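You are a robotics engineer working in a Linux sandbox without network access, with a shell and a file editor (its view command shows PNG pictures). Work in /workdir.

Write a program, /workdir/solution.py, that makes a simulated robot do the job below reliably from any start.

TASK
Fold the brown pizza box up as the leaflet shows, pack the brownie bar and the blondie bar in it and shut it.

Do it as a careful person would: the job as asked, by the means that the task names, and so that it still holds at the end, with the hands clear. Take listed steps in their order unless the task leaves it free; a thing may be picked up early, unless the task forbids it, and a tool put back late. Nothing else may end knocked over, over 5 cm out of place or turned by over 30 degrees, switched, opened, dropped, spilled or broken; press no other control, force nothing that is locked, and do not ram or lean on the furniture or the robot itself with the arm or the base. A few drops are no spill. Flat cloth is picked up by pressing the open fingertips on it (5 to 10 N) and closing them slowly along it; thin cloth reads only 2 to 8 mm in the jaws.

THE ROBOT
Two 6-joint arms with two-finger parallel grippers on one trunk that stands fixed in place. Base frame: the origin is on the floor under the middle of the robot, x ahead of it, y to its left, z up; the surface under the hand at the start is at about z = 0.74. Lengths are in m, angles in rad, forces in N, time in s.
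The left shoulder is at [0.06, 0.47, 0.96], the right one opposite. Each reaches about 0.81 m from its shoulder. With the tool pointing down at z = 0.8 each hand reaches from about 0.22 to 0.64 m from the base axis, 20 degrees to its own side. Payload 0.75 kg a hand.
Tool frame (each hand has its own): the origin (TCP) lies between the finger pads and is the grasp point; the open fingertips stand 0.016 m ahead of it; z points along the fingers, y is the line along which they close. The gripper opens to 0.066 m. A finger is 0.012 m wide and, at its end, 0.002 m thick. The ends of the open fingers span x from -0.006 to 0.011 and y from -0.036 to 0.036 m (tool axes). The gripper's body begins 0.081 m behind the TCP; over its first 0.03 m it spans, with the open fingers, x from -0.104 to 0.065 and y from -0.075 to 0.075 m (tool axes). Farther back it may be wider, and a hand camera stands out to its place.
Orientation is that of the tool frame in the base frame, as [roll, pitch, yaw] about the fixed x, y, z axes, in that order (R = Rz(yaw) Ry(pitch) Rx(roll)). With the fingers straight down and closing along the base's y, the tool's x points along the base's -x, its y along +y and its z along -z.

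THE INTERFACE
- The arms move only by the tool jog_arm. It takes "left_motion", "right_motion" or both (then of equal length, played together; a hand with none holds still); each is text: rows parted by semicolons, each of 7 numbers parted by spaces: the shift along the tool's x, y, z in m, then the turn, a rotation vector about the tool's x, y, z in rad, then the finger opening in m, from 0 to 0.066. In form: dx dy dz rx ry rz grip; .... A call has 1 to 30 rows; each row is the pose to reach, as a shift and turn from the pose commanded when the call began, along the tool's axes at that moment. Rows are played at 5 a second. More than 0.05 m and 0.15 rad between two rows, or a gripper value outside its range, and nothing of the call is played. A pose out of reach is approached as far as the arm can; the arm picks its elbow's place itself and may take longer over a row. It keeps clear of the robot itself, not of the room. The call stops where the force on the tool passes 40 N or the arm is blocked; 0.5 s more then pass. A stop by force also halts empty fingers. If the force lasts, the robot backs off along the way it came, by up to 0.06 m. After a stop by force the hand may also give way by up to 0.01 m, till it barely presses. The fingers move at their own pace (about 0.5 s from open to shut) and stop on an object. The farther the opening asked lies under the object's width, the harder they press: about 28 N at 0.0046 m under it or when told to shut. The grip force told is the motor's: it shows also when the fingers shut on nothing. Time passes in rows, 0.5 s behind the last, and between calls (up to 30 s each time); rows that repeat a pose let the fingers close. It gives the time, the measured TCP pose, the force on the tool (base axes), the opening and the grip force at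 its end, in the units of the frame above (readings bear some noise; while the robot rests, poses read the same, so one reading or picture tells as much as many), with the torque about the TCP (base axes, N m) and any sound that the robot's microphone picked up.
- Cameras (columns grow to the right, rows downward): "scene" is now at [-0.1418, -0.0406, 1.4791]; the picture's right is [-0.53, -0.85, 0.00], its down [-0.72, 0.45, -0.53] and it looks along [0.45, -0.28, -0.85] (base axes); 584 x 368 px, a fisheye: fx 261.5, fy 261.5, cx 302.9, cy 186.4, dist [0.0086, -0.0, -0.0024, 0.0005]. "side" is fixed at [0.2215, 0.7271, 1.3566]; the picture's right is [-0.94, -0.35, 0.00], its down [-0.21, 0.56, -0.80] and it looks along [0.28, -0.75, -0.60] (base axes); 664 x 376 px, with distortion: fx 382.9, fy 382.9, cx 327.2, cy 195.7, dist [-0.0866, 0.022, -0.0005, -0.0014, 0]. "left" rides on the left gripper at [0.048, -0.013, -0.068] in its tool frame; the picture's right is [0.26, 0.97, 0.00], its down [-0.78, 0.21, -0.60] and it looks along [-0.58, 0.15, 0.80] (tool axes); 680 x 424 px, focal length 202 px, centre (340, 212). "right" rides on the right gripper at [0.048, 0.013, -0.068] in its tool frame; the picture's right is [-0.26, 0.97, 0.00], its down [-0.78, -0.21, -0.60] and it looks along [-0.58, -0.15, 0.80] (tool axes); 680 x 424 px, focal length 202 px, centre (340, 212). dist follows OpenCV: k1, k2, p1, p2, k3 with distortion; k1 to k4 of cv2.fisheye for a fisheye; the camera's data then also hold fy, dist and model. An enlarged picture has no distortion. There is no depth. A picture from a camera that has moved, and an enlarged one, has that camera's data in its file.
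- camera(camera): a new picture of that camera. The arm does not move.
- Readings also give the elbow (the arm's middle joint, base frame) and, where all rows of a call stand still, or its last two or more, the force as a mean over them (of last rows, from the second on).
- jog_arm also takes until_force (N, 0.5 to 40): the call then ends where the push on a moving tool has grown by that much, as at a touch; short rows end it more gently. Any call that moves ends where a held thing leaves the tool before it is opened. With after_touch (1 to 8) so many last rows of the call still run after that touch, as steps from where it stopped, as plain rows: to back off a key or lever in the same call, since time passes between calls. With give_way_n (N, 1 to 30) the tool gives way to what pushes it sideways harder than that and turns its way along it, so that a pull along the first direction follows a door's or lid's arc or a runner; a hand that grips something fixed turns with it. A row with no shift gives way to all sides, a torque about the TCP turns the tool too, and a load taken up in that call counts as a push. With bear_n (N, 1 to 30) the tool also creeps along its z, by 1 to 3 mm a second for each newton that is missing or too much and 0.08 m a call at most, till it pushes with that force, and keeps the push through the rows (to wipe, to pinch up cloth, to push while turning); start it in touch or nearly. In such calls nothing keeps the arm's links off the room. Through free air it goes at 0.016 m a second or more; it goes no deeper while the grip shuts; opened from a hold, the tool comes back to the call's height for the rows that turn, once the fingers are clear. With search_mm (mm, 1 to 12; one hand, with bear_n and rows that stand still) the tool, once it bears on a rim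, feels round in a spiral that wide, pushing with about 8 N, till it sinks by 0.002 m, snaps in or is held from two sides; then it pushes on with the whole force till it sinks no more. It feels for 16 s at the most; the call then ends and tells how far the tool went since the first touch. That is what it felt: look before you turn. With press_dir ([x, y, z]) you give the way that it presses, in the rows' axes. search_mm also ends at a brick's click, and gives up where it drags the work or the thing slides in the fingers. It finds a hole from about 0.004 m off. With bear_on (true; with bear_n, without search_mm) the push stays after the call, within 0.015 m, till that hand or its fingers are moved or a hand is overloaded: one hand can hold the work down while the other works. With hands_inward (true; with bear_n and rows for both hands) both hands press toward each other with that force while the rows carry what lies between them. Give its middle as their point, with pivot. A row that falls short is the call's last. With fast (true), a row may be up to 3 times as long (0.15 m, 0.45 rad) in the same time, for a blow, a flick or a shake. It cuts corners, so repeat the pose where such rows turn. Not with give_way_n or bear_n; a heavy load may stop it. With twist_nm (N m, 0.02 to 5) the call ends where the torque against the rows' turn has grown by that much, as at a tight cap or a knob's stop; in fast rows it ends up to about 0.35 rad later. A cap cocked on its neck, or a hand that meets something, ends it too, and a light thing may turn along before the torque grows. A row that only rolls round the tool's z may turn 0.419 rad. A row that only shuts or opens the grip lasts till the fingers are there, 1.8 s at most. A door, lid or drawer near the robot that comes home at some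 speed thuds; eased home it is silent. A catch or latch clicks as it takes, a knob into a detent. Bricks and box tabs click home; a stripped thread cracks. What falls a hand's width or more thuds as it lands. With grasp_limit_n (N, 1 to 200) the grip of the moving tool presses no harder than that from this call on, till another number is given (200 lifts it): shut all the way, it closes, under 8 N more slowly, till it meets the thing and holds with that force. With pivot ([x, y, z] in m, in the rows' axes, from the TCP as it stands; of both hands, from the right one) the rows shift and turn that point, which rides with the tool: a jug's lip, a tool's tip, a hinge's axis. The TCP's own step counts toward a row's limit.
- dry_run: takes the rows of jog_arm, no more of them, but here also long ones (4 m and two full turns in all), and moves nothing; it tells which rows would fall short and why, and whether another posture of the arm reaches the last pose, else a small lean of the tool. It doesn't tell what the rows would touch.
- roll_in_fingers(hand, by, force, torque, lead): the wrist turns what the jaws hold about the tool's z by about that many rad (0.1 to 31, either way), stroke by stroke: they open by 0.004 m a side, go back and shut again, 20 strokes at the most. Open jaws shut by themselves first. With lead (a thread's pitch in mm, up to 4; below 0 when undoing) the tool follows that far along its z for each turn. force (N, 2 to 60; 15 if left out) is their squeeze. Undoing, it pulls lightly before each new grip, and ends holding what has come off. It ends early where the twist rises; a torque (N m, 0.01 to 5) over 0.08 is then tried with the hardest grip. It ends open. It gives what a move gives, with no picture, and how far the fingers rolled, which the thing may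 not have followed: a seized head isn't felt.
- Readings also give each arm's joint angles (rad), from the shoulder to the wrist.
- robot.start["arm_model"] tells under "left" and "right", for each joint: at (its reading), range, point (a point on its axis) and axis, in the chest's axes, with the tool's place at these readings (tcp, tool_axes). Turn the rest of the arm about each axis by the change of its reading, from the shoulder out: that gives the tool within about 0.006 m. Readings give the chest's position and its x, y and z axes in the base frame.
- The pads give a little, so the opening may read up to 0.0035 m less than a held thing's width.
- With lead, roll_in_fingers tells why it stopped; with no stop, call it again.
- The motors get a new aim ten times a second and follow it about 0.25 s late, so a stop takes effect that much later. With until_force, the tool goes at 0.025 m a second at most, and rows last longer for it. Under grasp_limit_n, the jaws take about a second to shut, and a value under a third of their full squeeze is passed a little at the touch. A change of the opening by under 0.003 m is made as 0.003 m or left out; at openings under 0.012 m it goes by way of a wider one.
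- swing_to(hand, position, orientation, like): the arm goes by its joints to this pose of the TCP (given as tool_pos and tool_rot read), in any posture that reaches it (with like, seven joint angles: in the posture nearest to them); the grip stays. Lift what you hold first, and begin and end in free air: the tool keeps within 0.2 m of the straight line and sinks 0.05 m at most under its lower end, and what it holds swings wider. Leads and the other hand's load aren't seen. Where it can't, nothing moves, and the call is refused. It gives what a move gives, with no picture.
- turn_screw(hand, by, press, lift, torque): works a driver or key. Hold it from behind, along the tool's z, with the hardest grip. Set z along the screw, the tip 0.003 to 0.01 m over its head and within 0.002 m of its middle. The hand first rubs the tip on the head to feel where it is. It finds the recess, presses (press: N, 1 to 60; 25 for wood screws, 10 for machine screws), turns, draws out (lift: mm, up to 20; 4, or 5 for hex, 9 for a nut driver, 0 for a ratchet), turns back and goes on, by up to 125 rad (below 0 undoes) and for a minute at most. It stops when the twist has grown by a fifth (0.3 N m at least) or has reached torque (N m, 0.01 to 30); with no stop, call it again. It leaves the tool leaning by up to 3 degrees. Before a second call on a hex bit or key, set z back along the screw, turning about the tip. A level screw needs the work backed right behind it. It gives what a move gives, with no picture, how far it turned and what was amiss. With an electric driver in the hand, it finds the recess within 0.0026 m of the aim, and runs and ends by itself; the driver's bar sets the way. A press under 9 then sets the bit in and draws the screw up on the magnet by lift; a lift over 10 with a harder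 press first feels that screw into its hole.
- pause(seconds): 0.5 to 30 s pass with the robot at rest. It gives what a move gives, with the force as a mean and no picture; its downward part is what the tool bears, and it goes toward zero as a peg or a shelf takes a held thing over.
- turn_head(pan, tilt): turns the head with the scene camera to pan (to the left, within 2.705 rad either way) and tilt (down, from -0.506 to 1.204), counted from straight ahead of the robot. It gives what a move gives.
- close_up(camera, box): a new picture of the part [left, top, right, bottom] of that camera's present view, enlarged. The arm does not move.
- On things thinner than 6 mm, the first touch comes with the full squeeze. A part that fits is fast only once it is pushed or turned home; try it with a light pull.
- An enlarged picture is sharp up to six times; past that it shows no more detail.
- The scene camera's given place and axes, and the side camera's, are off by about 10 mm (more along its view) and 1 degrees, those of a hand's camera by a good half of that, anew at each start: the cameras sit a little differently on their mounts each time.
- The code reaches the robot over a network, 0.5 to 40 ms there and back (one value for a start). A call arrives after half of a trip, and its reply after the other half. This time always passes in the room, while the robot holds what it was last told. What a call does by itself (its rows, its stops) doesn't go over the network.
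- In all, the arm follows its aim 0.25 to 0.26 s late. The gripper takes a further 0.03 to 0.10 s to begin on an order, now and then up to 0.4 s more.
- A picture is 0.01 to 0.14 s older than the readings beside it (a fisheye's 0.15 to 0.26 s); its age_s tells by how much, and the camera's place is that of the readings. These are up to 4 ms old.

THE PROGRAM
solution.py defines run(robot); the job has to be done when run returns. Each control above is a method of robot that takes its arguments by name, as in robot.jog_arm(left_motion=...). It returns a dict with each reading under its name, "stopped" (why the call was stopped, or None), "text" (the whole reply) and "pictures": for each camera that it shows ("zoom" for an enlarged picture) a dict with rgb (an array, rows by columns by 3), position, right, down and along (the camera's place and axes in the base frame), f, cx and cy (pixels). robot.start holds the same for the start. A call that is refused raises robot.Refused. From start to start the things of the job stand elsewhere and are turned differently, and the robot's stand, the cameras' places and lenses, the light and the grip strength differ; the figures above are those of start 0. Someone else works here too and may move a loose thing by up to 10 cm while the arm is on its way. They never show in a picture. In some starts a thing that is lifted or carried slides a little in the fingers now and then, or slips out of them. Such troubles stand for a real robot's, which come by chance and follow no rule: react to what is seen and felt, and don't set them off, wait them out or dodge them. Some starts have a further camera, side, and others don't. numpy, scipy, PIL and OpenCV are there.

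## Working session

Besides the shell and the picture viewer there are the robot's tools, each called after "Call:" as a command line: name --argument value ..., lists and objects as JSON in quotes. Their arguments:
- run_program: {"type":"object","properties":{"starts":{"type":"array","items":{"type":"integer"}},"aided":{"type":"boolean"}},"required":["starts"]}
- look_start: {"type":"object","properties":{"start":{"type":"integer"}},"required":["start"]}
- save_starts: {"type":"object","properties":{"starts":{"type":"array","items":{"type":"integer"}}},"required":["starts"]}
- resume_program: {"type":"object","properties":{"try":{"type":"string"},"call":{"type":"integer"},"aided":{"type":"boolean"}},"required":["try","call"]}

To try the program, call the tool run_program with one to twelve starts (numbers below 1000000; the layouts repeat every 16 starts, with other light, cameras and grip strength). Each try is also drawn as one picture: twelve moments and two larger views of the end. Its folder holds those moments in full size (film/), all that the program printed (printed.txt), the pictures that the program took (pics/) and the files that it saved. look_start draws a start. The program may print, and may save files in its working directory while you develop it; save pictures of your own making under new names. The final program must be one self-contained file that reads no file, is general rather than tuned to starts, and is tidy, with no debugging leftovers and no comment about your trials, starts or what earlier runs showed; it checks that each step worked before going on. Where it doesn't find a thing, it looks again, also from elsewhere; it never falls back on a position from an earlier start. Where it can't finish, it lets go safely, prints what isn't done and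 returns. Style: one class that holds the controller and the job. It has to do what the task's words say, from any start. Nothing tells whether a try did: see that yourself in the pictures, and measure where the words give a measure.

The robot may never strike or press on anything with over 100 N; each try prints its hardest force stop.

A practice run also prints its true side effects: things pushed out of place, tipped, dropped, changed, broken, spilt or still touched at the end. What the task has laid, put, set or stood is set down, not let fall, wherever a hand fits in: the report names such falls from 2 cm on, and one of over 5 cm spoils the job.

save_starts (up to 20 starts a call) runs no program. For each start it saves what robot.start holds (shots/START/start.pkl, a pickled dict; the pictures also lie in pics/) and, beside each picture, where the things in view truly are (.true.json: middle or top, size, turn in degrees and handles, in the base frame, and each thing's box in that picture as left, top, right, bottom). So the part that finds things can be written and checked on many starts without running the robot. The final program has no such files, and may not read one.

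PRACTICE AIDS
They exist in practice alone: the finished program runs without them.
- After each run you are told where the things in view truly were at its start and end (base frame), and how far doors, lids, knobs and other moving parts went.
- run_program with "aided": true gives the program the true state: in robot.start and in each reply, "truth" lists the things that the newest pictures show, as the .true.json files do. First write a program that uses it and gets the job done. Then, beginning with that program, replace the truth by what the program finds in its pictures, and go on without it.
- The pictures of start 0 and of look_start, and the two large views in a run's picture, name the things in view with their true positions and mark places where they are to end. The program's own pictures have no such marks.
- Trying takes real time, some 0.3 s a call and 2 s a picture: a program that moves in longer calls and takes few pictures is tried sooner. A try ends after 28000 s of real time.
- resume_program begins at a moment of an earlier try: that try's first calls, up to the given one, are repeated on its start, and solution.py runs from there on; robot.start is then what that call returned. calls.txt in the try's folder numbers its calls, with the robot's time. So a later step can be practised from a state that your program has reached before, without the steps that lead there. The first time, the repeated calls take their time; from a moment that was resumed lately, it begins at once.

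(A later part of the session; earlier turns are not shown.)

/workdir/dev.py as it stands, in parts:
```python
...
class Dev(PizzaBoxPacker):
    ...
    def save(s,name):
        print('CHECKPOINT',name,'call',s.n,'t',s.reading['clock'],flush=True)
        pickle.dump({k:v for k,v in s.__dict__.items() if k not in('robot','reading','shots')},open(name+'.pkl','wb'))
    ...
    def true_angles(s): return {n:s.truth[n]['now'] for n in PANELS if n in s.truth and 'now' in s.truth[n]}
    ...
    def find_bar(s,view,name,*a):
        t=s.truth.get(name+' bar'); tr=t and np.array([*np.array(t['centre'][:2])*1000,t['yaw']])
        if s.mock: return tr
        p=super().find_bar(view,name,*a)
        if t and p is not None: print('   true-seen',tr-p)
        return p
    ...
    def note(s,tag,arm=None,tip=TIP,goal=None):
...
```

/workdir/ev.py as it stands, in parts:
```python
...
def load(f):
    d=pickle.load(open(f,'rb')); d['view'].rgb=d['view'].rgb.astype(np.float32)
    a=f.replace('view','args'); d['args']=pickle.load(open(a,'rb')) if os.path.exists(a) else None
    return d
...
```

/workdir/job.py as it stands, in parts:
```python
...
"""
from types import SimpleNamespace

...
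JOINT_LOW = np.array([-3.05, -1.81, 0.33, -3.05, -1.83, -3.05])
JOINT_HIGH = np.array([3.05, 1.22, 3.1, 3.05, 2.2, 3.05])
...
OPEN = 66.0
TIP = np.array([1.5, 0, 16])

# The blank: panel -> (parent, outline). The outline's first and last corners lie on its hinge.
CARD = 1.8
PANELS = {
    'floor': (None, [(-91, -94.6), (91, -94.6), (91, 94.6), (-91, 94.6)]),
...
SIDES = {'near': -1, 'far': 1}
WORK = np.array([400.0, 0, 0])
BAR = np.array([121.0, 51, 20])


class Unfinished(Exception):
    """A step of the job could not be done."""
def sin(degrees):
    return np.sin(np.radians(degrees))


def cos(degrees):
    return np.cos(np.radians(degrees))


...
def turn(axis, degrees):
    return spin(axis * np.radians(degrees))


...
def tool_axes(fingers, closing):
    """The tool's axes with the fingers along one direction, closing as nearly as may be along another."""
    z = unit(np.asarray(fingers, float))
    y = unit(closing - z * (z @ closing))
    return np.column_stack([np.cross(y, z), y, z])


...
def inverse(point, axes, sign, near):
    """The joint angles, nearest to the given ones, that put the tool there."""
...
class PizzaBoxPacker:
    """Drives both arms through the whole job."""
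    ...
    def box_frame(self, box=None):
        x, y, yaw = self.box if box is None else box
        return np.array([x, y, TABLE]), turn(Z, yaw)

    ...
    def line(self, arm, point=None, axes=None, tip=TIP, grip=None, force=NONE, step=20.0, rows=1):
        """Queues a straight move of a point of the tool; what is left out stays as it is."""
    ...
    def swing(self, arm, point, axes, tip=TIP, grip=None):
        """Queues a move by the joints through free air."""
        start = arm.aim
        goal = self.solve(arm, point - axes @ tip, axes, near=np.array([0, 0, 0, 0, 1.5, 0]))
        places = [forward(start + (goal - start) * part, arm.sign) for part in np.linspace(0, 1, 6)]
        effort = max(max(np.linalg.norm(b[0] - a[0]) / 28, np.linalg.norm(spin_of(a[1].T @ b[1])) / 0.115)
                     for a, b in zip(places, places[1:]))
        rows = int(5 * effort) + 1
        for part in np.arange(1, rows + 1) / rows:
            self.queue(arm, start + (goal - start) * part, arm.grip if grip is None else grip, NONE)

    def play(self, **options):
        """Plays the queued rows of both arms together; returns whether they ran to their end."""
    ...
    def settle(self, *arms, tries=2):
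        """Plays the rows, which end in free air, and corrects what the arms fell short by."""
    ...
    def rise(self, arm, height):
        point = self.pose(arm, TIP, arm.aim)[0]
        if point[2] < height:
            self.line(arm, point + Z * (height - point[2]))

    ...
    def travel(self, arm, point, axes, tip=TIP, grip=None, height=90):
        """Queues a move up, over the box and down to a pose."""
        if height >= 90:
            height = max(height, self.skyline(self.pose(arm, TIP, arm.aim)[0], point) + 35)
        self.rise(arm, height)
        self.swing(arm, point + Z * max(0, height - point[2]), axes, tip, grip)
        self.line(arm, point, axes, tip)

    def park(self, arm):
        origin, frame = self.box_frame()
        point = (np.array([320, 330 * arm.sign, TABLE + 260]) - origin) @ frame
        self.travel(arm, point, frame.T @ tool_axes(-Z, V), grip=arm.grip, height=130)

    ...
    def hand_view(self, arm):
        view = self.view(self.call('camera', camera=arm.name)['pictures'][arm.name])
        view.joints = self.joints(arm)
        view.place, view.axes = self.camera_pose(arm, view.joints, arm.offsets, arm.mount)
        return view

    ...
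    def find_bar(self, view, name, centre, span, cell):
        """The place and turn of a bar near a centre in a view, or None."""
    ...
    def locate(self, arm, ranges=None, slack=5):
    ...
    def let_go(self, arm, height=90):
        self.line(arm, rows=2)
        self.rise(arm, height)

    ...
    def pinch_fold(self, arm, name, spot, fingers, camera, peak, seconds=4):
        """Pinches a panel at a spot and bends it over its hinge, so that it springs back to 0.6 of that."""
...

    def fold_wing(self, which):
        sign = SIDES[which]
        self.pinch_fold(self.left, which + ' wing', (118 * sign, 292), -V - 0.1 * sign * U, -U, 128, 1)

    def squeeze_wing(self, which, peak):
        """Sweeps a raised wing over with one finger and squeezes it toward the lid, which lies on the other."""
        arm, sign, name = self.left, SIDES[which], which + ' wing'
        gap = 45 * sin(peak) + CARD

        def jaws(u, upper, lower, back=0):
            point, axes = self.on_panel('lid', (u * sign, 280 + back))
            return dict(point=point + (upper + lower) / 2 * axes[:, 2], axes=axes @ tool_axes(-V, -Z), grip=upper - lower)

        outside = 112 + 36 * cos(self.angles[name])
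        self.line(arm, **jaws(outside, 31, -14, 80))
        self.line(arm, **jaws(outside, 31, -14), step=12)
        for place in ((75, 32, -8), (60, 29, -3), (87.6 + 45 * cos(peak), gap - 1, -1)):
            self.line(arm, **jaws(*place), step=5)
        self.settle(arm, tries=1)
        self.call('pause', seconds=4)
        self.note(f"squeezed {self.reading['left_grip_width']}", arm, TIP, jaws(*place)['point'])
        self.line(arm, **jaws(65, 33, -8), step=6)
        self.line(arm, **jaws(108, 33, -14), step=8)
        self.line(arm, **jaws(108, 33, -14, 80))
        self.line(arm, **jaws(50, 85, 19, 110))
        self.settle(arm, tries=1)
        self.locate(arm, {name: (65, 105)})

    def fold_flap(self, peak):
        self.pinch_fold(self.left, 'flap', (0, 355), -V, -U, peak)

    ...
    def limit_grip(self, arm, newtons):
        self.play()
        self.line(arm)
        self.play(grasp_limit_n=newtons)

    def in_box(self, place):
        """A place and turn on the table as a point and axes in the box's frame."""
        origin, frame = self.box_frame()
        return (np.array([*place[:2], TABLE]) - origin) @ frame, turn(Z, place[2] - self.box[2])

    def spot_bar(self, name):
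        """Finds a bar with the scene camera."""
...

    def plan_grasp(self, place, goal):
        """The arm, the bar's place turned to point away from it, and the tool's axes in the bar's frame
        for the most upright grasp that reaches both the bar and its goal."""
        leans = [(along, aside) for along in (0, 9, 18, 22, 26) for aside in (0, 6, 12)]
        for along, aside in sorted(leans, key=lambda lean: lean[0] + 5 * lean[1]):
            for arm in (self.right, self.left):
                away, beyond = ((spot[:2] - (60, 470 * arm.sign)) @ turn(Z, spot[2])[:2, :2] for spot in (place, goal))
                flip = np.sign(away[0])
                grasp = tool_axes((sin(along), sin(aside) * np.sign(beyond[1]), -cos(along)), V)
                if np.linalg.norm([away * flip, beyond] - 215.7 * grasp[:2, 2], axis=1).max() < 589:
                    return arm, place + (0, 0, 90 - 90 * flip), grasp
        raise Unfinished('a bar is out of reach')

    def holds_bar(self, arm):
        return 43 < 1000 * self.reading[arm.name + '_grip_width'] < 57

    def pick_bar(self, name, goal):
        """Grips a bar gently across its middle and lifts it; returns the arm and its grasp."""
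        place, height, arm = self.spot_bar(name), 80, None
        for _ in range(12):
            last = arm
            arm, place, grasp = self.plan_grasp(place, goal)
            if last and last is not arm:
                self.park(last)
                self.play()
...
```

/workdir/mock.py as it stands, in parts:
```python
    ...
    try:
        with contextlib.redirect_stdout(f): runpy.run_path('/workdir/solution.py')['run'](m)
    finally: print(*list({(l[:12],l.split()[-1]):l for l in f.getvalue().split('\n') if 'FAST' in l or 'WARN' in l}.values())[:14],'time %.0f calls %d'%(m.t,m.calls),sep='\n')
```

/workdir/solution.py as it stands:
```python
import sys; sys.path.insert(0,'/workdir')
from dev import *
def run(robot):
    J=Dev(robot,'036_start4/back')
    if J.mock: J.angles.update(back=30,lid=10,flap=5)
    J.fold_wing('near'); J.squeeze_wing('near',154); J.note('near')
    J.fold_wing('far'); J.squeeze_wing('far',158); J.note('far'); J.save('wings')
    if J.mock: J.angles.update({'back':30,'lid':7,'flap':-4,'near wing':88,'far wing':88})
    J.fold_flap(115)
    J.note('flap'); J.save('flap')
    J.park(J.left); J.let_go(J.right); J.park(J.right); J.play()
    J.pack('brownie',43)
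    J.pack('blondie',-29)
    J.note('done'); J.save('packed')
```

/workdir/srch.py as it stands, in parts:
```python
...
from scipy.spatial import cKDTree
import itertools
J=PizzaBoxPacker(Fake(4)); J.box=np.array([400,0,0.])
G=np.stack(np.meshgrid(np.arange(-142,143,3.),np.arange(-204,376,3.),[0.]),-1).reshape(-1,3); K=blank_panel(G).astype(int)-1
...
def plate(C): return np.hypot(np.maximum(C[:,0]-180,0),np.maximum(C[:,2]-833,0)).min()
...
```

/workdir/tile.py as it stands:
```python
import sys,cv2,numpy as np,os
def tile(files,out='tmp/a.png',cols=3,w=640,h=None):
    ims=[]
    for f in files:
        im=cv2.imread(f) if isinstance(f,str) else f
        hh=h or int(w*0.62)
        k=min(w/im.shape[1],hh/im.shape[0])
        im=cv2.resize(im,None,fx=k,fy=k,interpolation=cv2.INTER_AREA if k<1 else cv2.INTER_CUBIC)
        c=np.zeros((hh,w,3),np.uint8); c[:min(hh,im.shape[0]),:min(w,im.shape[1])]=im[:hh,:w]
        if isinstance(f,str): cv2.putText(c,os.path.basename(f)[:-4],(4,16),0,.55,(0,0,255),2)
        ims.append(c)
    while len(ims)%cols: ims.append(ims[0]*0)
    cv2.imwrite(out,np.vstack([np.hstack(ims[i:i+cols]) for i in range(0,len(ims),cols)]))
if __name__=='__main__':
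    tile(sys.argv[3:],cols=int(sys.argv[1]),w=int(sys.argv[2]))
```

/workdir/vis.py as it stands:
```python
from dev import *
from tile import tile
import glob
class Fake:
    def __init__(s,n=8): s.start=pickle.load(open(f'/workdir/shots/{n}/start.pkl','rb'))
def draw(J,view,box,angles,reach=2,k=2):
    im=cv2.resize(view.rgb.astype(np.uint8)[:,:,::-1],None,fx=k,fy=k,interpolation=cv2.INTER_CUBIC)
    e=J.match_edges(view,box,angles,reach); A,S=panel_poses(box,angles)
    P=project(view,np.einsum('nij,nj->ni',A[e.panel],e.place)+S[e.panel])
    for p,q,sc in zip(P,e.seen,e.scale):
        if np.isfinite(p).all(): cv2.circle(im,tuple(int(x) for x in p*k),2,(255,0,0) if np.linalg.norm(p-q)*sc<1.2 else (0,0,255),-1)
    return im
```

```bash
cd /workdir; python3 - <<'E'
s=open('/workdir/job.py').read()
a=s.index('    def plan_grasp('); b=s.index('    def holds_bar(')
s=s[:a]+'''    def comfortable(self, arm, point, axes):
        """Whether a hand can come down to a pose with a bent arm and wrist, clear of the robot's plate."""
        origin, frame = self.box_frame()
        point, axes = origin + frame @ (point - axes @ TIP), frame @ axes
        corners = point + HAND @ axes.T
        postures = np.array([inverse(point + up * Z, axes, arm.sign, UPRIGHT) for up in (0, 75)])
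        return ((postures > JOINT_LOW + (0.1, 0.1, 0.24, 0.1, 2.2, 0.15)).all() and (postures < JOINT_HIGH - 0.12).all()
                and ((corners[:, 0] > PLATE[0] + 15) | (corners[:, 2] > PLATE[1] + 8)).all())

    def plan_move(self, place, goals):
        """The most upright way to take a bar to one of the goals: the arm, its tool's axes in the bar's
        frame at either end, and the goal."""
        leans = itertools.product((9, 0, 18, 22, 26, -9, -18), (0, 6, -6, 12, -12), (0, 4, -4, 8, -8, 12, -12))
        for along, take, put in sorted(leans, key=lambda lean: abs(lean[0] - 5) + 4 * abs(lean[1]) + 1.5 * abs(lean[2])):
            first, last = (tool_axes((sin(along), sin(aside), -cos(along)), V) for aside in (take, put))
            for arm, flip in itertools.product((self.right, self.left), (np.eye(3), turn(Z, 180))):
                point, axes = self.in_box(place)
                if self.comfortable(arm, point + 8 * Z, axes @ flip @ first):
                    for goal in goals:
                        point, axes = self.in_box(goal)
                        if self.comfortable(arm, point + 8 * Z, axes @ last):
                            return SimpleNamespace(arm=arm, take=flip @ first, put=last, goal=goal)
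        raise Unfinished('a bar is out of reach')

'''+s[b:]
a=s.index('    def pick_bar(')
s=s[:a]+'''    def pick_bar(self, name, goals):
        """Grips a bar gently across its middle and lifts it; returns the plan for moving it."""
        place, height, arm = self.spot_bar(name), 80, None
        for _ in range(12):
            if height > 40:
                plan = self.plan_move(place, goals)
                if arm and arm is not plan.arm:
                    self.park(arm)
                    self.play()
            point, axes = self.in_box(place)
            self.travel(plan.arm, point + height * Z, axes @ plan.take, grip=OPEN, height=height if arm is plan.arm else 90)
            arm = plan.arm
            self.settle(arm)
            seen = self.find_bar(self.hand_view(arm), name, place, 180, 1.5)
            if seen is None:
                self.park(arm)
                self.play()
                place, height, arm = self.spot_bar(name), 80, None
                continue
            change = seen - place
            change[2] = (change[2] + 90) % 180 - 90
            place = place + change
            if np.linalg.norm(change) > (40 if height > 40 else 10):
                height = 80
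            elif height > 40:
                height = 36
            elif self.grip_bar(arm, place, plan.take):
                return plan
            else:
                height = 80
        raise Unfinished(f'the {name} bar could not be picked up')

    def grip_bar(self, arm, place, grasp):
        point, axes = self.in_box(place)
        self.line(arm, point + 30 * Z, axes @ grasp)
        self.line(arm, point + 8 * Z, step=8)
        self.settle(arm)
        self.limit_grip(arm, 4)
        self.line(arm, grip=0)
        self.line(arm, rows=6)
        self.play()
        self.note(f"gripped {self.reading[arm.name + '_grip_width']} {self.reading[arm.name + '_grip_force']}", arm, TIP, point)
        if self.holds_bar(arm):
            self.line(arm, point + 30 * Z, step=6)
            self.play()
        if not self.holds_bar(arm):
            self.line(arm, grip=OPEN, rows=3)
        return self.holds_bar(arm)

    def move_bar(self, name, goals):
        """Sets a bar down at one of the goals; returns where it is then seen, or None."""
        plan = self.pick_bar(name, goals)
        arm, (point, axes) = plan.arm, self.in_box(plan.goal)
        self.travel(arm, point + 70 * Z, axes @ plan.put, height=75)
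        self.settle(arm, tries=1)
        if self.holds_bar(arm):
            self.line(arm, point + 24 * Z, step=12)
            self.settle(arm, tries=1)
            self.line(arm, point + (8 + 15 * abs(plan.put[1, 2])) * Z, step=4)
            self.line(arm, rows=2)
            self.play()
            self.note('down', arm, TIP, point)
        self.line(arm, grip=61, rows=4)
        self.line(arm, rows=2)
        self.rise(arm, 80)
        self.limit_grip(arm, 200)
        self.line(arm, grip=OPEN)
        self.settle(arm, tries=1)
        self.locate(arm)
        seen = self.find_bar(self.hand_view(arm), name, plan.goal, 150, 1.5)
        self.park(arm)
        self.play()
        return seen

    def pack(self):
        slots = [42, -30]
        for name in BARS:
            for _ in range(3):
                seen = self.move_bar(name, [self.box + turn(Z, self.box[2]) @ (0, v, 0) for v in slots])
                if seen is not None:
                    point, axes = self.in_box(seen)
                    self.note(f'packed {point} {seen[2] - self.box[2]:.0f}')
                    if (abs(point[:2]) + abs(axes[:2, :2]) @ BAR[:2] / 2 < 80).all():
                        break
            else:
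                raise Unfinished(f'the {name} bar is not in the box')
            slots = [max(slots, key=lambda v: abs(v - point[1]))]
'''
s=s.replace('''BAR = np.array([121.0, 51, 20])
''','''BAR = np.array([121.0, 51, 20])
BARS = ('brownie', 'blondie')
''')
s=s.replace('''TIP = np.array([1.5, 0, 16])
''','''TIP = np.array([1.5, 0, 16])
UPRIGHT = np.array([0, 0, 0, 0, 1.5, 0])
HAND = np.array([(x, y * side, z) for x, y, z in ((66, 28, -64), (66, 28, -100), (35, 75, -81), (-104, 22, -81)) for side in (-1, 1)])
PLATE = (180, 833)
''').replace("near=np.array([0, 0, 0, 0, 1.5, 0])","near=UPRIGHT").replace('from types import','import itertools\nfrom types import')
open('/workdir/job.py','w').write(s)
s=open('/workdir/dev.py').read()
s=s.replace("        if s.mock: return tr\n","        if s.mock: return a[0] if a[1]==150 else tr\n")
open('/workdir/dev.py','w').write(s)
s=open('/workdir/solution.py').read()
s=s.replace("    J.pack('brownie',43)\n    J.pack('blondie',-29)\n","    J.pack()\n")
open('/workdir/solution.py','w').write(s)
E
python3 mock.py 4
cat > t12.py <<'E'
from vis import *
import json
for n in range(16):
    J=PizzaBoxPacker(Fake(n)); J.box=np.array([400,0,0.])
    T={t['name']:t for f in glob.glob(f'shots/{n}/pics/*.true.json') for t in json.load(open(f))['things']}
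    tr=lambda k:np.array([*np.array(T[k]['centre'][:2])*1000,T[k]['yaw']]); o=[]
    for k,sl in (('brownie',(42,-30)),('blondie',(-30,))):
        t=time.time()
        try:
            p=J.plan_move(tr(k+' bar'),[J.box+(0,v,0) for v in sl]); o+=[p.arm.name,np.degrees(np.arcsin(p.take[:2,2])),np.degrees(np.arcsin(p.put[1,2])).round(),p.goal[1]]
        except Unfinished: o+=['FAIL']
        o.append('%.1fs |'%(time.time()-t))
    print(n,*o)
E
python3 t12.py
```

```text
WARN box left flap 5 8
WARN box left flap 5 11
WARN box left flap 11 15
WARN box left flap 5 18
WARN box left flap 4 20
WARN box left flap 9 23
time 141 calls 75
0 right [-9.  0.] 0.0 -30.0 0.0s | right [9. 0.] 0.0 -30.0 0.0s |
1 right [-9.  0.] 0.0 -30.0 0.0s | right [9. 0.] 0.0 -30.0 0.0s |
2 right [-9.  0.] 0.0 -30.0 0.0s | right [9. 0.] 0.0 -30.0 0.0s |
3 right [9. 0.] 0.0 -30.0 0.0s | FAIL 0.2s |
4 right [0. 0.] 0.0 -30.0 0.0s | right [9. 0.] 0.0 -30.0 0.0s |
5 right [-9.  0.] 0.0 -30.0 0.0s | right [9. 0.] 0.0 -30.0 0.0s |
6 right [-9.  0.] 0.0 -30.0 0.0s | right [9. 0.] 0.0 -30.0 0.0s |
7 right [0. 0.] 0.0 -30.0 0.0s | right [9. 0.] 0.0 -30.0 0.0s |
8 right [-9.  0.] 0.0 -30.0 0.0s | right [9. 0.] 0.0 -30.0 0.0s |
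9 right [9. 0.] 0.0 -30.0 0.0s | left [22.  0.] 0.0 -30.0 0.0s |
10 right [-9.  0.] 0.0 -30.0 0.0s | right [9. 0.] 0.0 -30.0 0.0s |
11 right [-9.  0.] 0.0 -30.0 0.0s | right [9. 0.] 0.0 -30.0 0.0s |
12 right [0. 0.] 0.0 -30.0 0.0s | right [9. 0.] 0.0 -30.0 0.0s |
13 right [9. 0.] 0.0 -30.0 0.0s | right [9. 0.] 0.0 -30.0 0.0s |
14 right [9. 0.] 0.0 -30.0 0.0s | left [ -8.8 -11.7] -4.0 -30.0 0.1s |
15 right [9. 0.] 0.0 -30.0 0.0s | right [18.  0.] 0.0 -30.0 0.0s |
```

```bash
cd /workdir; python3 - <<'E'
s=open('/workdir/job.py').read()
a=s.index('        for along, take, put in sorted(leans'); b=s.index("        raise Unfinished('a bar is out of reach')")
s=s[:a]+'''        leans = sorted(leans, key=lambda lean: abs(lean[0] - 5) + 4 * abs(lean[1]) + 1.5 * abs(lean[2]))
        point, axes = self.in_box(place)
        for goal, (along, *asides), arm in itertools.product(goals, leans, (self.right, self.left)):
            first, last = (tool_axes((sin(along), sin(aside), -cos(along)), V) for aside in asides)
            end, end_axes = self.in_box(goal)
            for take in (first, turn(Z, 180) @ first):
                if self.comfortable(arm, point + 8 * Z, axes @ take) and self.comfortable(arm, end + 8 * Z, end_axes @ last):
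                    return SimpleNamespace(arm=arm, take=take, put=last, goal=goal)
'''+s[b:]
open('/workdir/job.py','w').write(s)
E
python3 mock.py 4; python3 t12.py
```

```text
WARN box left flap 5 8
WARN box left flap 5 11
WARN box left flap 11 15
WARN box left flap 5 18
WARN box left flap 4 20
WARN box left flap 9 23
time 141 calls 75
0 right [-9.  0.] 8.0 42.0 0.0s | right [9. 0.] 0.0 -30.0 0.0s |
1 right [-18.   0.] 0.0 42.0 0.0s | right [9. 0.] 0.0 -30.0 0.0s |
2 right [-9.  0.] 8.0 42.0 0.0s | right [9. 0.] 0.0 -30.0 0.0s |
3 right [18.  0.] 0.0 42.0 0.0s | FAIL 0.2s |
4 right [0. 0.] 12.0 42.0 0.0s | right [9. 0.] 0.0 -30.0 0.0s |
5 right [-18.   0.] 0.0 42.0 0.0s | right [9. 0.] 0.0 -30.0 0.0s |
6 right [-9.  0.] 8.0 42.0 0.0s | right [9. 0.] 0.0 -30.0 0.0s |
7 right [0. 0.] 12.0 42.0 0.0s | right [9. 0.] 0.0 -30.0 0.0s |
8 right [-18.   0.] 0.0 42.0 0.0s | right [9. 0.] 0.0 -30.0 0.0s |
9 right [18.  0.] 0.0 42.0 0.0s | left [22.  0.] 0.0 -30.0 0.0s |
10 right [-9.  0.] 8.0 42.0 0.0s | right [9. 0.] 0.0 -30.0 0.0s |
11 right [-18.   0.] 0.0 42.0 0.0s | right [9. 0.] 0.0 -30.0 0.0s |
12 right [0. 0.] 12.0 42.0 0.0s | right [9. 0.] 0.0 -30.0 0.0s |
13 right [-18.   0.] 0.0 42.0 0.0s | right [9. 0.] 0.0 -30.0 0.0s |
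14 right [18.  0.] 0.0 42.0 0.0s | left [ -8.8 -11.7] -4.0 -30.0 0.1s |
15 right [-18.   0.] 0.0 42.0 0.0s | right [18.  0.] 0.0 -30.0 0.0s |
```

Call:
resume_program --try "036_start4" --call 194 --aided true

```text
start 4: the program ran to its end; ended at 642 s after 80 calls; force stops 0; side effects: none; picture: runs/039_start4/film.png
truly, at the start (base frame, m): brown pizza box middle [0.343, -0.025, 0.741], turned -17.0 degrees; brownie bar middle [0.293, -0.313, 0.75], turned 20.0 degrees; brown pizza box inside top [0.343, -0.024, 0.742], turned -17.0 degrees; blondie bar middle [0.483, -0.318, 0.75], turned -19.0 degrees; brown pizza box left side middle [0.231, 0.009, 0.741], turned to 0.0 degrees (shut 90.0, open 0.0); brown pizza box front wall middle [0.308, -0.14, 0.741], turned to -0.0 degrees (shut 90.0, open 0.0); brown pizza box left front ear middle [0.196, -0.107, 0.741], turned to -0.0 degrees (shut 90.0, open 0.0); brown pizza box wall top middle [0.3, -0.168, 0.741], turned to -0.0 degrees (shut 90.0, open 0.0); brown pizza box back wall middle [0.378, 0.091, 0.741], turned to -0.0 degrees (shut 90.0, open 0.0); brown pizza box left back ear middle [0.266, 0.124, 0.741], turned to 0.0 degrees (shut 90.0, open 0.0); brown pizza box inner wall middle [0.291, -0.194, 0.741], turned to -0.0 degrees (shut 90.0, open 0.0); brown pizza box right side middle [0.455, -0.059, 0.741], turned to 0.0 degrees (shut 90.0, open 0.0); brown pizza box right front ear middle [0.419, -0.175, 0.741], turned to -0.0 degrees (shut 90.0, open 0.0); brown pizza box right back ear middle [0.489, 0.056, 0.741], turned to 0.0 degrees (shut 90.0, open 0.0); brown pizza box lid middle [0.412, 0.203, 0.741], turned to 0.0 degrees (shut 90.0, open 0.0); brown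 pizza box left lid wing middle [0.309, 0.238, 0.741], turned to 0.0 degrees (shut 90.0, open 0.0)
truly, at the end (base frame, m): brown pizza box middle [0.375, 0.001, 0.741], turned 1.0 degrees; brownie bar middle [0.396, 0.035, 0.752], turned -7.0 degrees; brown pizza box inside top [0.375, 0.002, 0.742], turned 1.0 degrees; blondie bar middle [0.385, -0.034, 0.752], turned -8.0 degrees; brown pizza box lid flap middle [0.368, 0.334, 0.832], turned to -3.3 degrees (shut 90.0, open 0.0); brown pizza box left lid wing middle [0.277, 0.223, 0.808], turned to 74.1 degrees (shut 90.0, open 0.0); brown pizza box lid middle [0.37, 0.23, 0.788], turned to 11.4 degrees (shut 90.0, open 0.0); brown pizza box right lid wing middle [0.465, 0.228, 0.808], turned to 67.7 degrees (shut 90.0, open 0.0); brown pizza box wall top middle [0.377, -0.092, 0.793], turned to 88.6 degrees (shut 90.0, open 0.0); brown pizza box left back ear middle [0.31, 0.093, 0.767], turned to 86.4 degrees (shut 90.0, open 0.0); brown pizza box back wall middle [0.372, 0.121, 0.746], turned to 12.1 degrees (shut 90.0, open 0.0); brown pizza box front wall middle [0.377, -0.094, 0.767], turned to 89.5 degrees (shut 90.0, open 0.0); brown pizza box inner wall middle [0.377, -0.089, 0.768], turned to 90.6 degrees (shut 90.0, open 0.0); brown pizza box right back ear middle [0.436, 0.096, 0.767], turned to 86.6 degrees (shut 90.0, open 0.0); brown pizza box left side middle [0.284, -0.001, 0.767], turned to 90.1 degrees (shut 90.0, open 0.0); brown pizza box right side middle [0.466, 0.003, 0.767], turned to 89.7 degrees (shut 90.0, open 0.0)
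truly, parts that move: brown pizza box left side turns from 90 (shut) to 0 (open) degrees: 0 at the start, 0 to 90.5 on the way, 90.1 at the end; brown pizza box front wall turns from 90 (shut) to 0 (open) degrees: -0 at the start, -0 to 89.5 on the way, 89.5 at the end; brown pizza box left front ear turns from 90 (shut) to 0 (open) degrees: -0 at the start, -0 to 89.6 on the way, 89.6 at the end; brown pizza box wall top turns from 90 (shut) to 0 (open) degrees: -0 at the start, -0 to 89.1 on the way, 88.6 at the end; brown pizza box back wall turns from 90 (shut) to 0 (open) degrees: -0 at the start, -0 to 89.1 on the way, 12.1 at the end; brown pizza box left back ear turns from 90 (shut) to 0 (open) degrees: 0 at the start, 0 to 89.6 on the way, 86.4 at the end; brown pizza box inner wall turns from 90 (shut) to 0 (open) degrees: -0 at the start, -0 to 90.6 on the way, 90.6 at the end; brown pizza box right side turns from 90 (shut) to 0 (open) degrees: 0 at the start, 0 to 89.8 on the way, 89.7 at the end
2 err [-4.2  0.8 -5.7] back=19 lid=20 flap=2 BOX [ 3.9 -3.1 -6.1]
  fit#206 357/420  dbox [ 9.1 -4.5 -6.4] true-fit [-5.2  1.4  0.4] inner:87/90 back:23/24 flap:1/1 FS:92/90 FBE:86/87 NS:90/90 NBE:87/86 NW:75/74
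near back=24 lid=12 NW=74 BOX [-5.8  1.6  0.4]
  fit#208 65/89  dbox [-0.3 -1.2  0.5] true-fit [-5.5  2.8 -0.1] inner:87/90 FBE:84/87
peak err [-1.3 -3.6  2.5] back=26 lid=9 flap=-12 FW=125 BOX [-5.3  4.1 -0.1]
  fit#213 101/155  dbox [-2.   1.8  0.1] true-fit [-4.3  2.3 -0.2] inner:87/90 back:22/23 lid:15/9 flap:0/-4 FS:89/90 FW:51/68 NS:91/90 NW:69/74
squeezed 0.0205 err [7.3 4.3 6.6] back=10 lid=29 flap=-3 FW=62 BOX [-17.2  10.3   9. ]
  fit#218 84/280 UNSURE dbox [-2.6  5.3  0.7] true-fit [-14.6   5.    8.3] inner:87/90 back:20/12 flap:0/-3 FS:90/90 FW:101/68 NBE:88/86 NW:69/74
far back=12 lid=12 FW=68
CHECKPOINT wings call 218 t 545.0
  fit#220 93/234 UNSURE dbox [-2.6 -0.2  2.5] true-fit [-14.7  10.5   6.5] inner:87/90 back:23/12 lid:16/12 flap:1/-3 FS:93/90 FW:51/68 NW:69/74
peak err [-1.8 -4.4 -0.5] 
  fit#224 26/179 UNSURE dbox [-7.7  4.  -1.2] true-fit [-9.6  6.2 10.2] inner:87/90 back:20/12 lid:12/12 flap:80/-3 FW:51/68 NS:94/90 NW:69/74
flap 
CHECKPOINT flap call 224 t 563.0
brownie 0.93 [ 296. -324.   18.] 
   true-seen [-3. 11.  2.]
brownie 0.85 [ 296.  -315.    19.5] 
   true-seen [-3.   2.   0.5]
brownie 0.92 [ 296.  -315.    19.5] 
   true-seen [-3.   2.   0.5]
gripped 0.045 2.7 err [-2.2 -0.3  6.2] 
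down err [ 1.2 -0.6 11.1] 
  fit#243 72/225 UNSURE dbox [-4.1 -0.6  1.1] true-fit [-13.2   9.9   7.9] front:87/90 top:88/89 inner:85/90 back:25/12 lid:17/11 flap:0/-3 FS:91/90 FBE:87/87 FW:51/68 NS:90/90 NW:69/74
brownie 0.97 [402.5  30.3  -7.5] 
   true-seen [-6.5  4.7  0.5]
packed [ 4.9 39.6  0. ] 0 
blondie 0.87 [ 488. -332.  -22.] 
   true-seen [-5. 14.  3.]
blondie 0.91 [ 486.5 -321.5  -19.5] 
   true-seen [-3.5  3.5  0.5]
blondie 0.49 [ 528.5 -275.   -12. ] 
blondie 0.89 [ 532. -288.  -10.] 
   true-seen [-3. 18. -1.]
blondie 0.90 [ 532.  -273.   -10.5] 
   true-seen [-3.   3.  -0.5]
blondie 0.92 [ 532.  -273.   -10.5] 
   true-seen [-3.   3.  -0.5]
gripped 0.0496 3.1 err [-1.2  0.5  7.5] 
down err [0.1 0.4 9.2] 
  fit#272 82/210 UNSURE dbox [-1.9 -0.9  1.6] true-fit [-15.3  10.2   7.4] front:89/90 top:88/89 inner:85/91 back:26/12 lid:15/11 flap:0/-3 FS:90/90 FW:51/68 NS:90/90 NFE:88/90 NW:69/74
blondie 0.82 [389.6 -39.5  -9. ] 
   true-seen [-4.6  5.5  1. ]
packed [  1.7 -31.3   0. ] -1 
done 
CHECKPOINT packed call 274 t 642.5
```

```bash
cd /workdir; head -8 runs/039_start4/printed.txt | cut -c1-250; python3 ev.py 039 201 206 208 213 | cut -c1-200
```

```text
  fit#196 189/297  dbox [ 2.8 -2.4  0.1] true-fit [-5.5  2.5  0.3] front:89/90 inner:87/90 back:25/30 lid:17/12 FS:93/90 NBE:88/87
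peak err [-4.8  2.8 -3.8] front=90 top=89 inner=90 back=28 lid=12 flap=-23 FS=90 FFE=90 FBE=87 NS=90 NFE=90 NBE=86 NW=127 BOX [-6.4  3.2 -0.3]
  fit#201 271/312  dbox [-4.   2.3 -0.5] true-fit [-2.5  0.9  0.3] inner:87/90 back:26/30 lid:13/8 flap:-1/-4 FS:93/90 FBE:84/87 NS:89/90 NBE:86/86 NW:69/69
squeezed 0.022 err [-4.2  0.8 -5.7] back=19 lid=20 flap=2 BOX [ 3.9 -3.1 -6.1]
  fit#206 357/420  dbox [ 9.1 -4.5 -6.4] true-fit [-5.2  1.4  0.4] inner:87/90 back:23/24 flap:1/1 FS:92/90 FBE:86/87 NS:90/90 NBE:87/86 NW:75/74
near back=24 lid=12 NW=74 BOX [-5.8  1.6  0.4]
  fit#208 65/89  dbox [-0.3 -1.2  0.5] true-fit [-5.5  2.8 -0.1] inner:87/90 FBE:84/87
peak err [-1.3 -3.6  2.5] back=26 lid=9 flap=-12 FW=125 BOX [-5.3  4.1 -0.1]
201 left 271/312 True [-2.5  0.9  0.3] inner:87±3.0/90 back:26±0.6/30 lid:13±0.6/8 flap:-1±1.4/-4 FS:93±0.6/90 FBE:84±0.9/87 NW:69±0.4/69 0.8s
206 left 357/420 True [-5.2  1.4  0.4] inner:87±3.0/90 FS:92±0.8/90 NW:75±0.8/74 0.8s
208 left 65/89 True [-5.5  2.8 -0.1] inner:87±3.0/90 0.2s
213 left 101/155 True [-4.3  2.3 -0.2] inner:87±3.0/90 lid:15±2.1/9 flap:0±1.0/-4 FW:51±10.0/68 NW:69±1.5/74 0.7s
```

View /workdir/tmp/a.png

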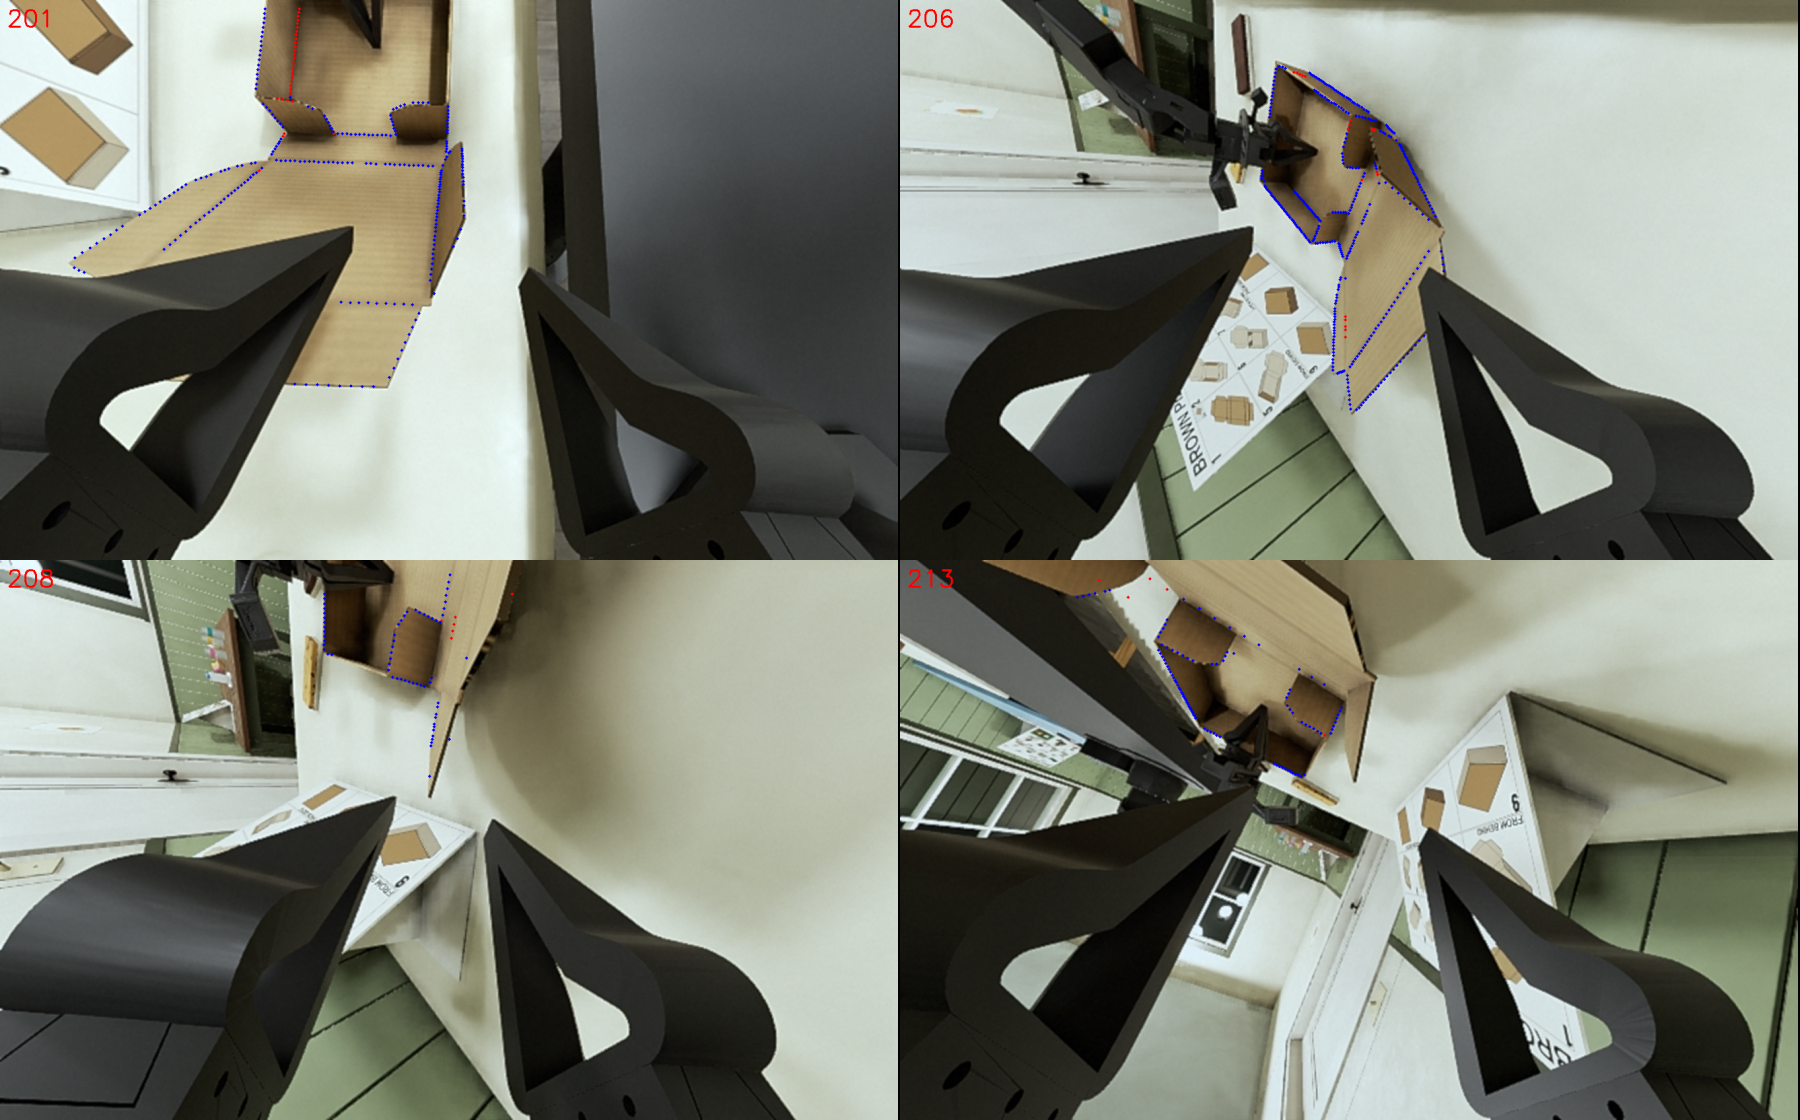

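```bash
cd /workdir
python3 - <<'E'
s=open('/workdir/job.py').read()
a=s.index('    def fold_wing('); b=s.index('    def squeeze_wing(')
s=s[:a]+'''    def fold_wing(self, which, peak):
        sign = SIDES[which]
        self.pinch_fold(self.left, which + ' wing', (125 * sign, 299), -V - (0.3 * sign + 0.06) * U, sign * U, peak, 12)

'''+s[b:]
open('/workdir/job.py','w').write(s)
E
cat > solution.py <<'E'
import sys; sys.path.insert(0,'/workdir')
from dev import *
def run(robot):
    J=Dev(robot,'036_start4/back')
    if J.mock: J.angles.update(back=30,lid=10,flap=5)
    J.fold_wing('near',154); J.note('near')
    J.fold_wing('far',154); J.note('far'); J.save('wings')
    if J.mock: J.angles.update({'back':30,'lid':7,'flap':-4,'near wing':88,'far wing':88})
    elif min(J.true_angles()[k+' wing'] for k in SIDES)<85: return
    J.fold_flap(115)
    J.note('flap'); J.save('flap')
    J.park(J.left); J.let_go(J.right); J.park(J.right); J.play()
    J.pack()
    J.note('done'); J.save('packed')
E
python3 mock.py 4
```

```text
WARN box left flap 12 3
WARN box left flap 12 6
WARN box left flap 8 10
WARN box left flap 8 13
time 135 calls 65
```

Call:
resume_program --try "036_start4" --call 194 --aided true

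```text
start 4: the program ran to its end; ended at 630 s after 70 calls; force stops 0; side effects: none; picture: runs/040_start4/film.png
truly, at the start (base frame, m): brown pizza box middle [0.343, -0.025, 0.741], turned -17.0 degrees; brownie bar middle [0.293, -0.313, 0.75], turned 20.0 degrees; brown pizza box inside top [0.343, -0.024, 0.742], turned -17.0 degrees; blondie bar middle [0.483, -0.318, 0.75], turned -19.0 degrees; brown pizza box left side middle [0.231, 0.009, 0.741], turned to 0.0 degrees (shut 90.0, open 0.0); brown pizza box front wall middle [0.308, -0.14, 0.741], turned to -0.0 degrees (shut 90.0, open 0.0); brown pizza box left front ear middle [0.196, -0.107, 0.741], turned to -0.0 degrees (shut 90.0, open 0.0); brown pizza box wall top middle [0.3, -0.168, 0.741], turned to -0.0 degrees (shut 90.0, open 0.0); brown pizza box back wall middle [0.378, 0.091, 0.741], turned to -0.0 degrees (shut 90.0, open 0.0); brown pizza box left back ear middle [0.266, 0.124, 0.741], turned to 0.0 degrees (shut 90.0, open 0.0); brown pizza box inner wall middle [0.291, -0.194, 0.741], turned to -0.0 degrees (shut 90.0, open 0.0); brown pizza box right side middle [0.455, -0.059, 0.741], turned to 0.0 degrees (shut 90.0, open 0.0); brown pizza box right front ear middle [0.419, -0.175, 0.741], turned to -0.0 degrees (shut 90.0, open 0.0); brown pizza box right back ear middle [0.489, 0.056, 0.741], turned to 0.0 degrees (shut 90.0, open 0.0); brown pizza box lid middle [0.412, 0.203, 0.741], turned to 0.0 degrees (shut 90.0, open 0.0); brown pizza box left lid wing middle [0.309, 0.238, 0.741], turned to 0.0 degrees (shut 90.0, open 0.0)
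truly, at the end (base frame, m): brown pizza box middle [0.38, -0.002, 0.741], turned -1.0 degrees; brownie bar middle [0.383, 0.041, 0.752], turned 0.0 degrees; brown pizza box inside top [0.38, -0.001, 0.742], turned -1.0 degrees; blondie bar middle [0.383, -0.033, 0.752], turned -1.0 degrees; brown pizza box lid flap middle [0.384, 0.308, 0.857], turned to 64.1 degrees (shut 90.0, open 0.0); brown pizza box left lid wing middle [0.296, 0.22, 0.818], turned to 90.9 degrees (shut 90.0, open 0.0); brown pizza box lid middle [0.383, 0.224, 0.797], turned to 3.2 degrees (shut 90.0, open 0.0); brown pizza box right lid wing middle [0.47, 0.218, 0.818], turned to 91.1 degrees (shut 90.0, open 0.0); brown pizza box wall top middle [0.378, -0.094, 0.793], turned to 88.8 degrees (shut 90.0, open 0.0); brown pizza box left back ear middle [0.318, 0.093, 0.767], turned to 86.4 degrees (shut 90.0, open 0.0); brown pizza box back wall middle [0.381, 0.117, 0.75], turned to 21.2 degrees (shut 90.0, open 0.0); brown pizza box front wall middle [0.378, -0.097, 0.767], turned to 89.5 degrees (shut 90.0, open 0.0); brown pizza box inner wall middle [0.378, -0.091, 0.768], turned to 90.4 degrees (shut 90.0, open 0.0); brown pizza box right back ear middle [0.444, 0.091, 0.767], turned to 86.7 degrees (shut 90.0, open 0.0); brown pizza box left side middle [0.289, -0.001, 0.767], turned to 90.1 degrees (shut 90.0, open 0.0); brown pizza box right side middle [0.471, -0.003, 0.767], turned to 89.7 degrees (shut 90.0, open 0.0)
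truly, parts that move: brown pizza box left side turns from 90 (shut) to 0 (open) degrees: 0 at the start, 0 to 90.3 on the way, 90.1 at the end; brown pizza box front wall turns from 90 (shut) to 0 (open) degrees: -0 at the start, -0 to 89.5 on the way, 89.5 at the end; brown pizza box left front ear turns from 90 (shut) to 0 (open) degrees: -0 at the start, -0 to 89.6 on the way, 89.6 at the end; brown pizza box wall top turns from 90 (shut) to 0 (open) degrees: -0 at the start, -0 to 89 on the way, 88.8 at the end; brown pizza box back wall turns from 90 (shut) to 0 (open) degrees: -0 at the start, -0 to 40 on the way, 21.2 at the end; brown pizza box left back ear turns from 90 (shut) to 0 (open) degrees: 0 at the start, 0 to 87.3 on the way, 86.4 at the end; brown pizza box inner wall turns from 90 (shut) to 0 (open) degrees: -0 at the start, -0 to 90.4 on the way, 90.4 at the end; brown pizza box right side turns from 90 (shut) to 0 (open) degrees: 0 at the start, 0 to 89.8 on the way, 89.7 at the end
  fit#196 222/292  dbox [ 2.9 -1.7  0.4] true-fit [-5.6  1.8  0.1] inner:86/90 back:24/30 lid:18/12 FS:93/90 NS:89/90 NBE:88/87 NW:3/0
peak err [-2.6  1.6 -2.6] front=90 top=89 inner=90 back=25 lid=15 flap=-22 FS=90 FFE=90 FBE=87 NS=90 NFE=90 NBE=86 NW=152 BOX [-6.4  2.3 -0.5]
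  fit#201 225/262  dbox [-6.3 -0.1 -1. ] true-fit [-0.1  2.4  0.5] inner:86/90 back:25/28 lid:13/10 flap:-1/-4 FS:91/90 NS:91/90 NBE:90/86 NW:91/91
near back=28 lid=10 flap=-4 NW=91 BOX [-0.8  2.5  0.5]
  fit#203 167/194  dbox [-1.5 -1.  -0. ] true-fit [0.7 3.5 0.6] inner:86/90 flap:-4/-4 FS:93/90 NS:93/90 NBE:90/86
peak err [-1.9 -1.9  3.7] back=38 lid=-2 flap=-19 FW=152 BOX [-1.   4.7  1.7]
  fit#208 237/278  dbox [-1.   4.7  1.3] true-fit [0.  0.1 0.4] inner:86/90 back:24/25 lid:4/3 FS:89/90 FW:94/91 NS:92/90 NBE:85/86 NW:90/91
far back=25 lid=3 flap=-3 FW=91 BOX [-0.7  0.2  0.4]
CHECKPOINT wings call 208 t 533.5
  fit#210 144/162  dbox [ 4.3 -2.3  0.2] true-fit [-4.9  2.4  0.2] inner:86/90 FW:90/91 NW:89/91
peak err [-1.4  1.3  1.7] lid=12 flap=112 BOX [-6.1  2.7  0.2]
  fit#214 205/246  dbox [-2.1  0.1  0. ] true-fit [-4.   2.6  0.1] inner:86/90 back:22/21 lid:2/3 flap:64/64 NS:89/90
flap back=21 lid=3 flap=64 BOX [-4.   2.3  0.1]
CHECKPOINT flap call 214 t 554.7
brownie 0.93 [ 292. -324.   18.] 
   true-seen [ 1. 11.  2.]
brownie 0.90 [ 295.  -315.    19.5] 
   true-seen [-2.   2.   0.5]
brownie 0.93 [ 295.  -315.    19.5] 
   true-seen [-2.   2.   0.5]
gripped 0.0453 2.2 err [-1.6 -0.2  7. ] 
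down err [ 0.6 -0.8 11. ] 
  fit#235 141/166  dbox [ 1.7 -2.2 -0. ] true-fit [-5.7  3.5  0.2] front:85/90 top:88/89 inner:85/90 FS:91/90 FBE:86/87 NS:92/90 NFE:87/90
brownie 0.97 [389.   37.2   0. ]  BOX [-5.7  4.1  0.2]
   true-seen [-6.   3.8  0. ]
packed [ 2.8 43.3  0. ] 1 
blondie 0.88 [ 488. -332.  -22.] 
   true-seen [-5. 14.  3.]
blondie 0.93 [ 486.5 -321.5  -19.5] 
   true-seen [-3.5  3.5  0.5]
blondie 0.51 [ 528.5 -275.   -12. ] 
   true-seen [0.5 5.  1. ]
blondie 0.92 [ 531.5 -272.   -12. ] 
   true-seen [-2.5  2.   1. ]
blondie 0.92 [ 531.5 -272.   -10.5] 
   true-seen [-2.5  2.  -0.5]
gripped 0.0496 3.9 err [ 0.1 -1.1  6.7] 
down err [ 2.1 -0.3  8.6] 
  fit#262 168/199  dbox [ 0.2  0.8 -0.6] true-fit [-5.9  3.3  0.8] front:89/90 top:89/89 inner:86/90 back:20/21
blondie 0.84 [388.3 -37.6   0. ] 
   true-seen [-5.3  4.6 -1. ]
packed [  3.2 -32.    0. ] 1 
done 
CHECKPOINT packed call 264 t 629.7
```

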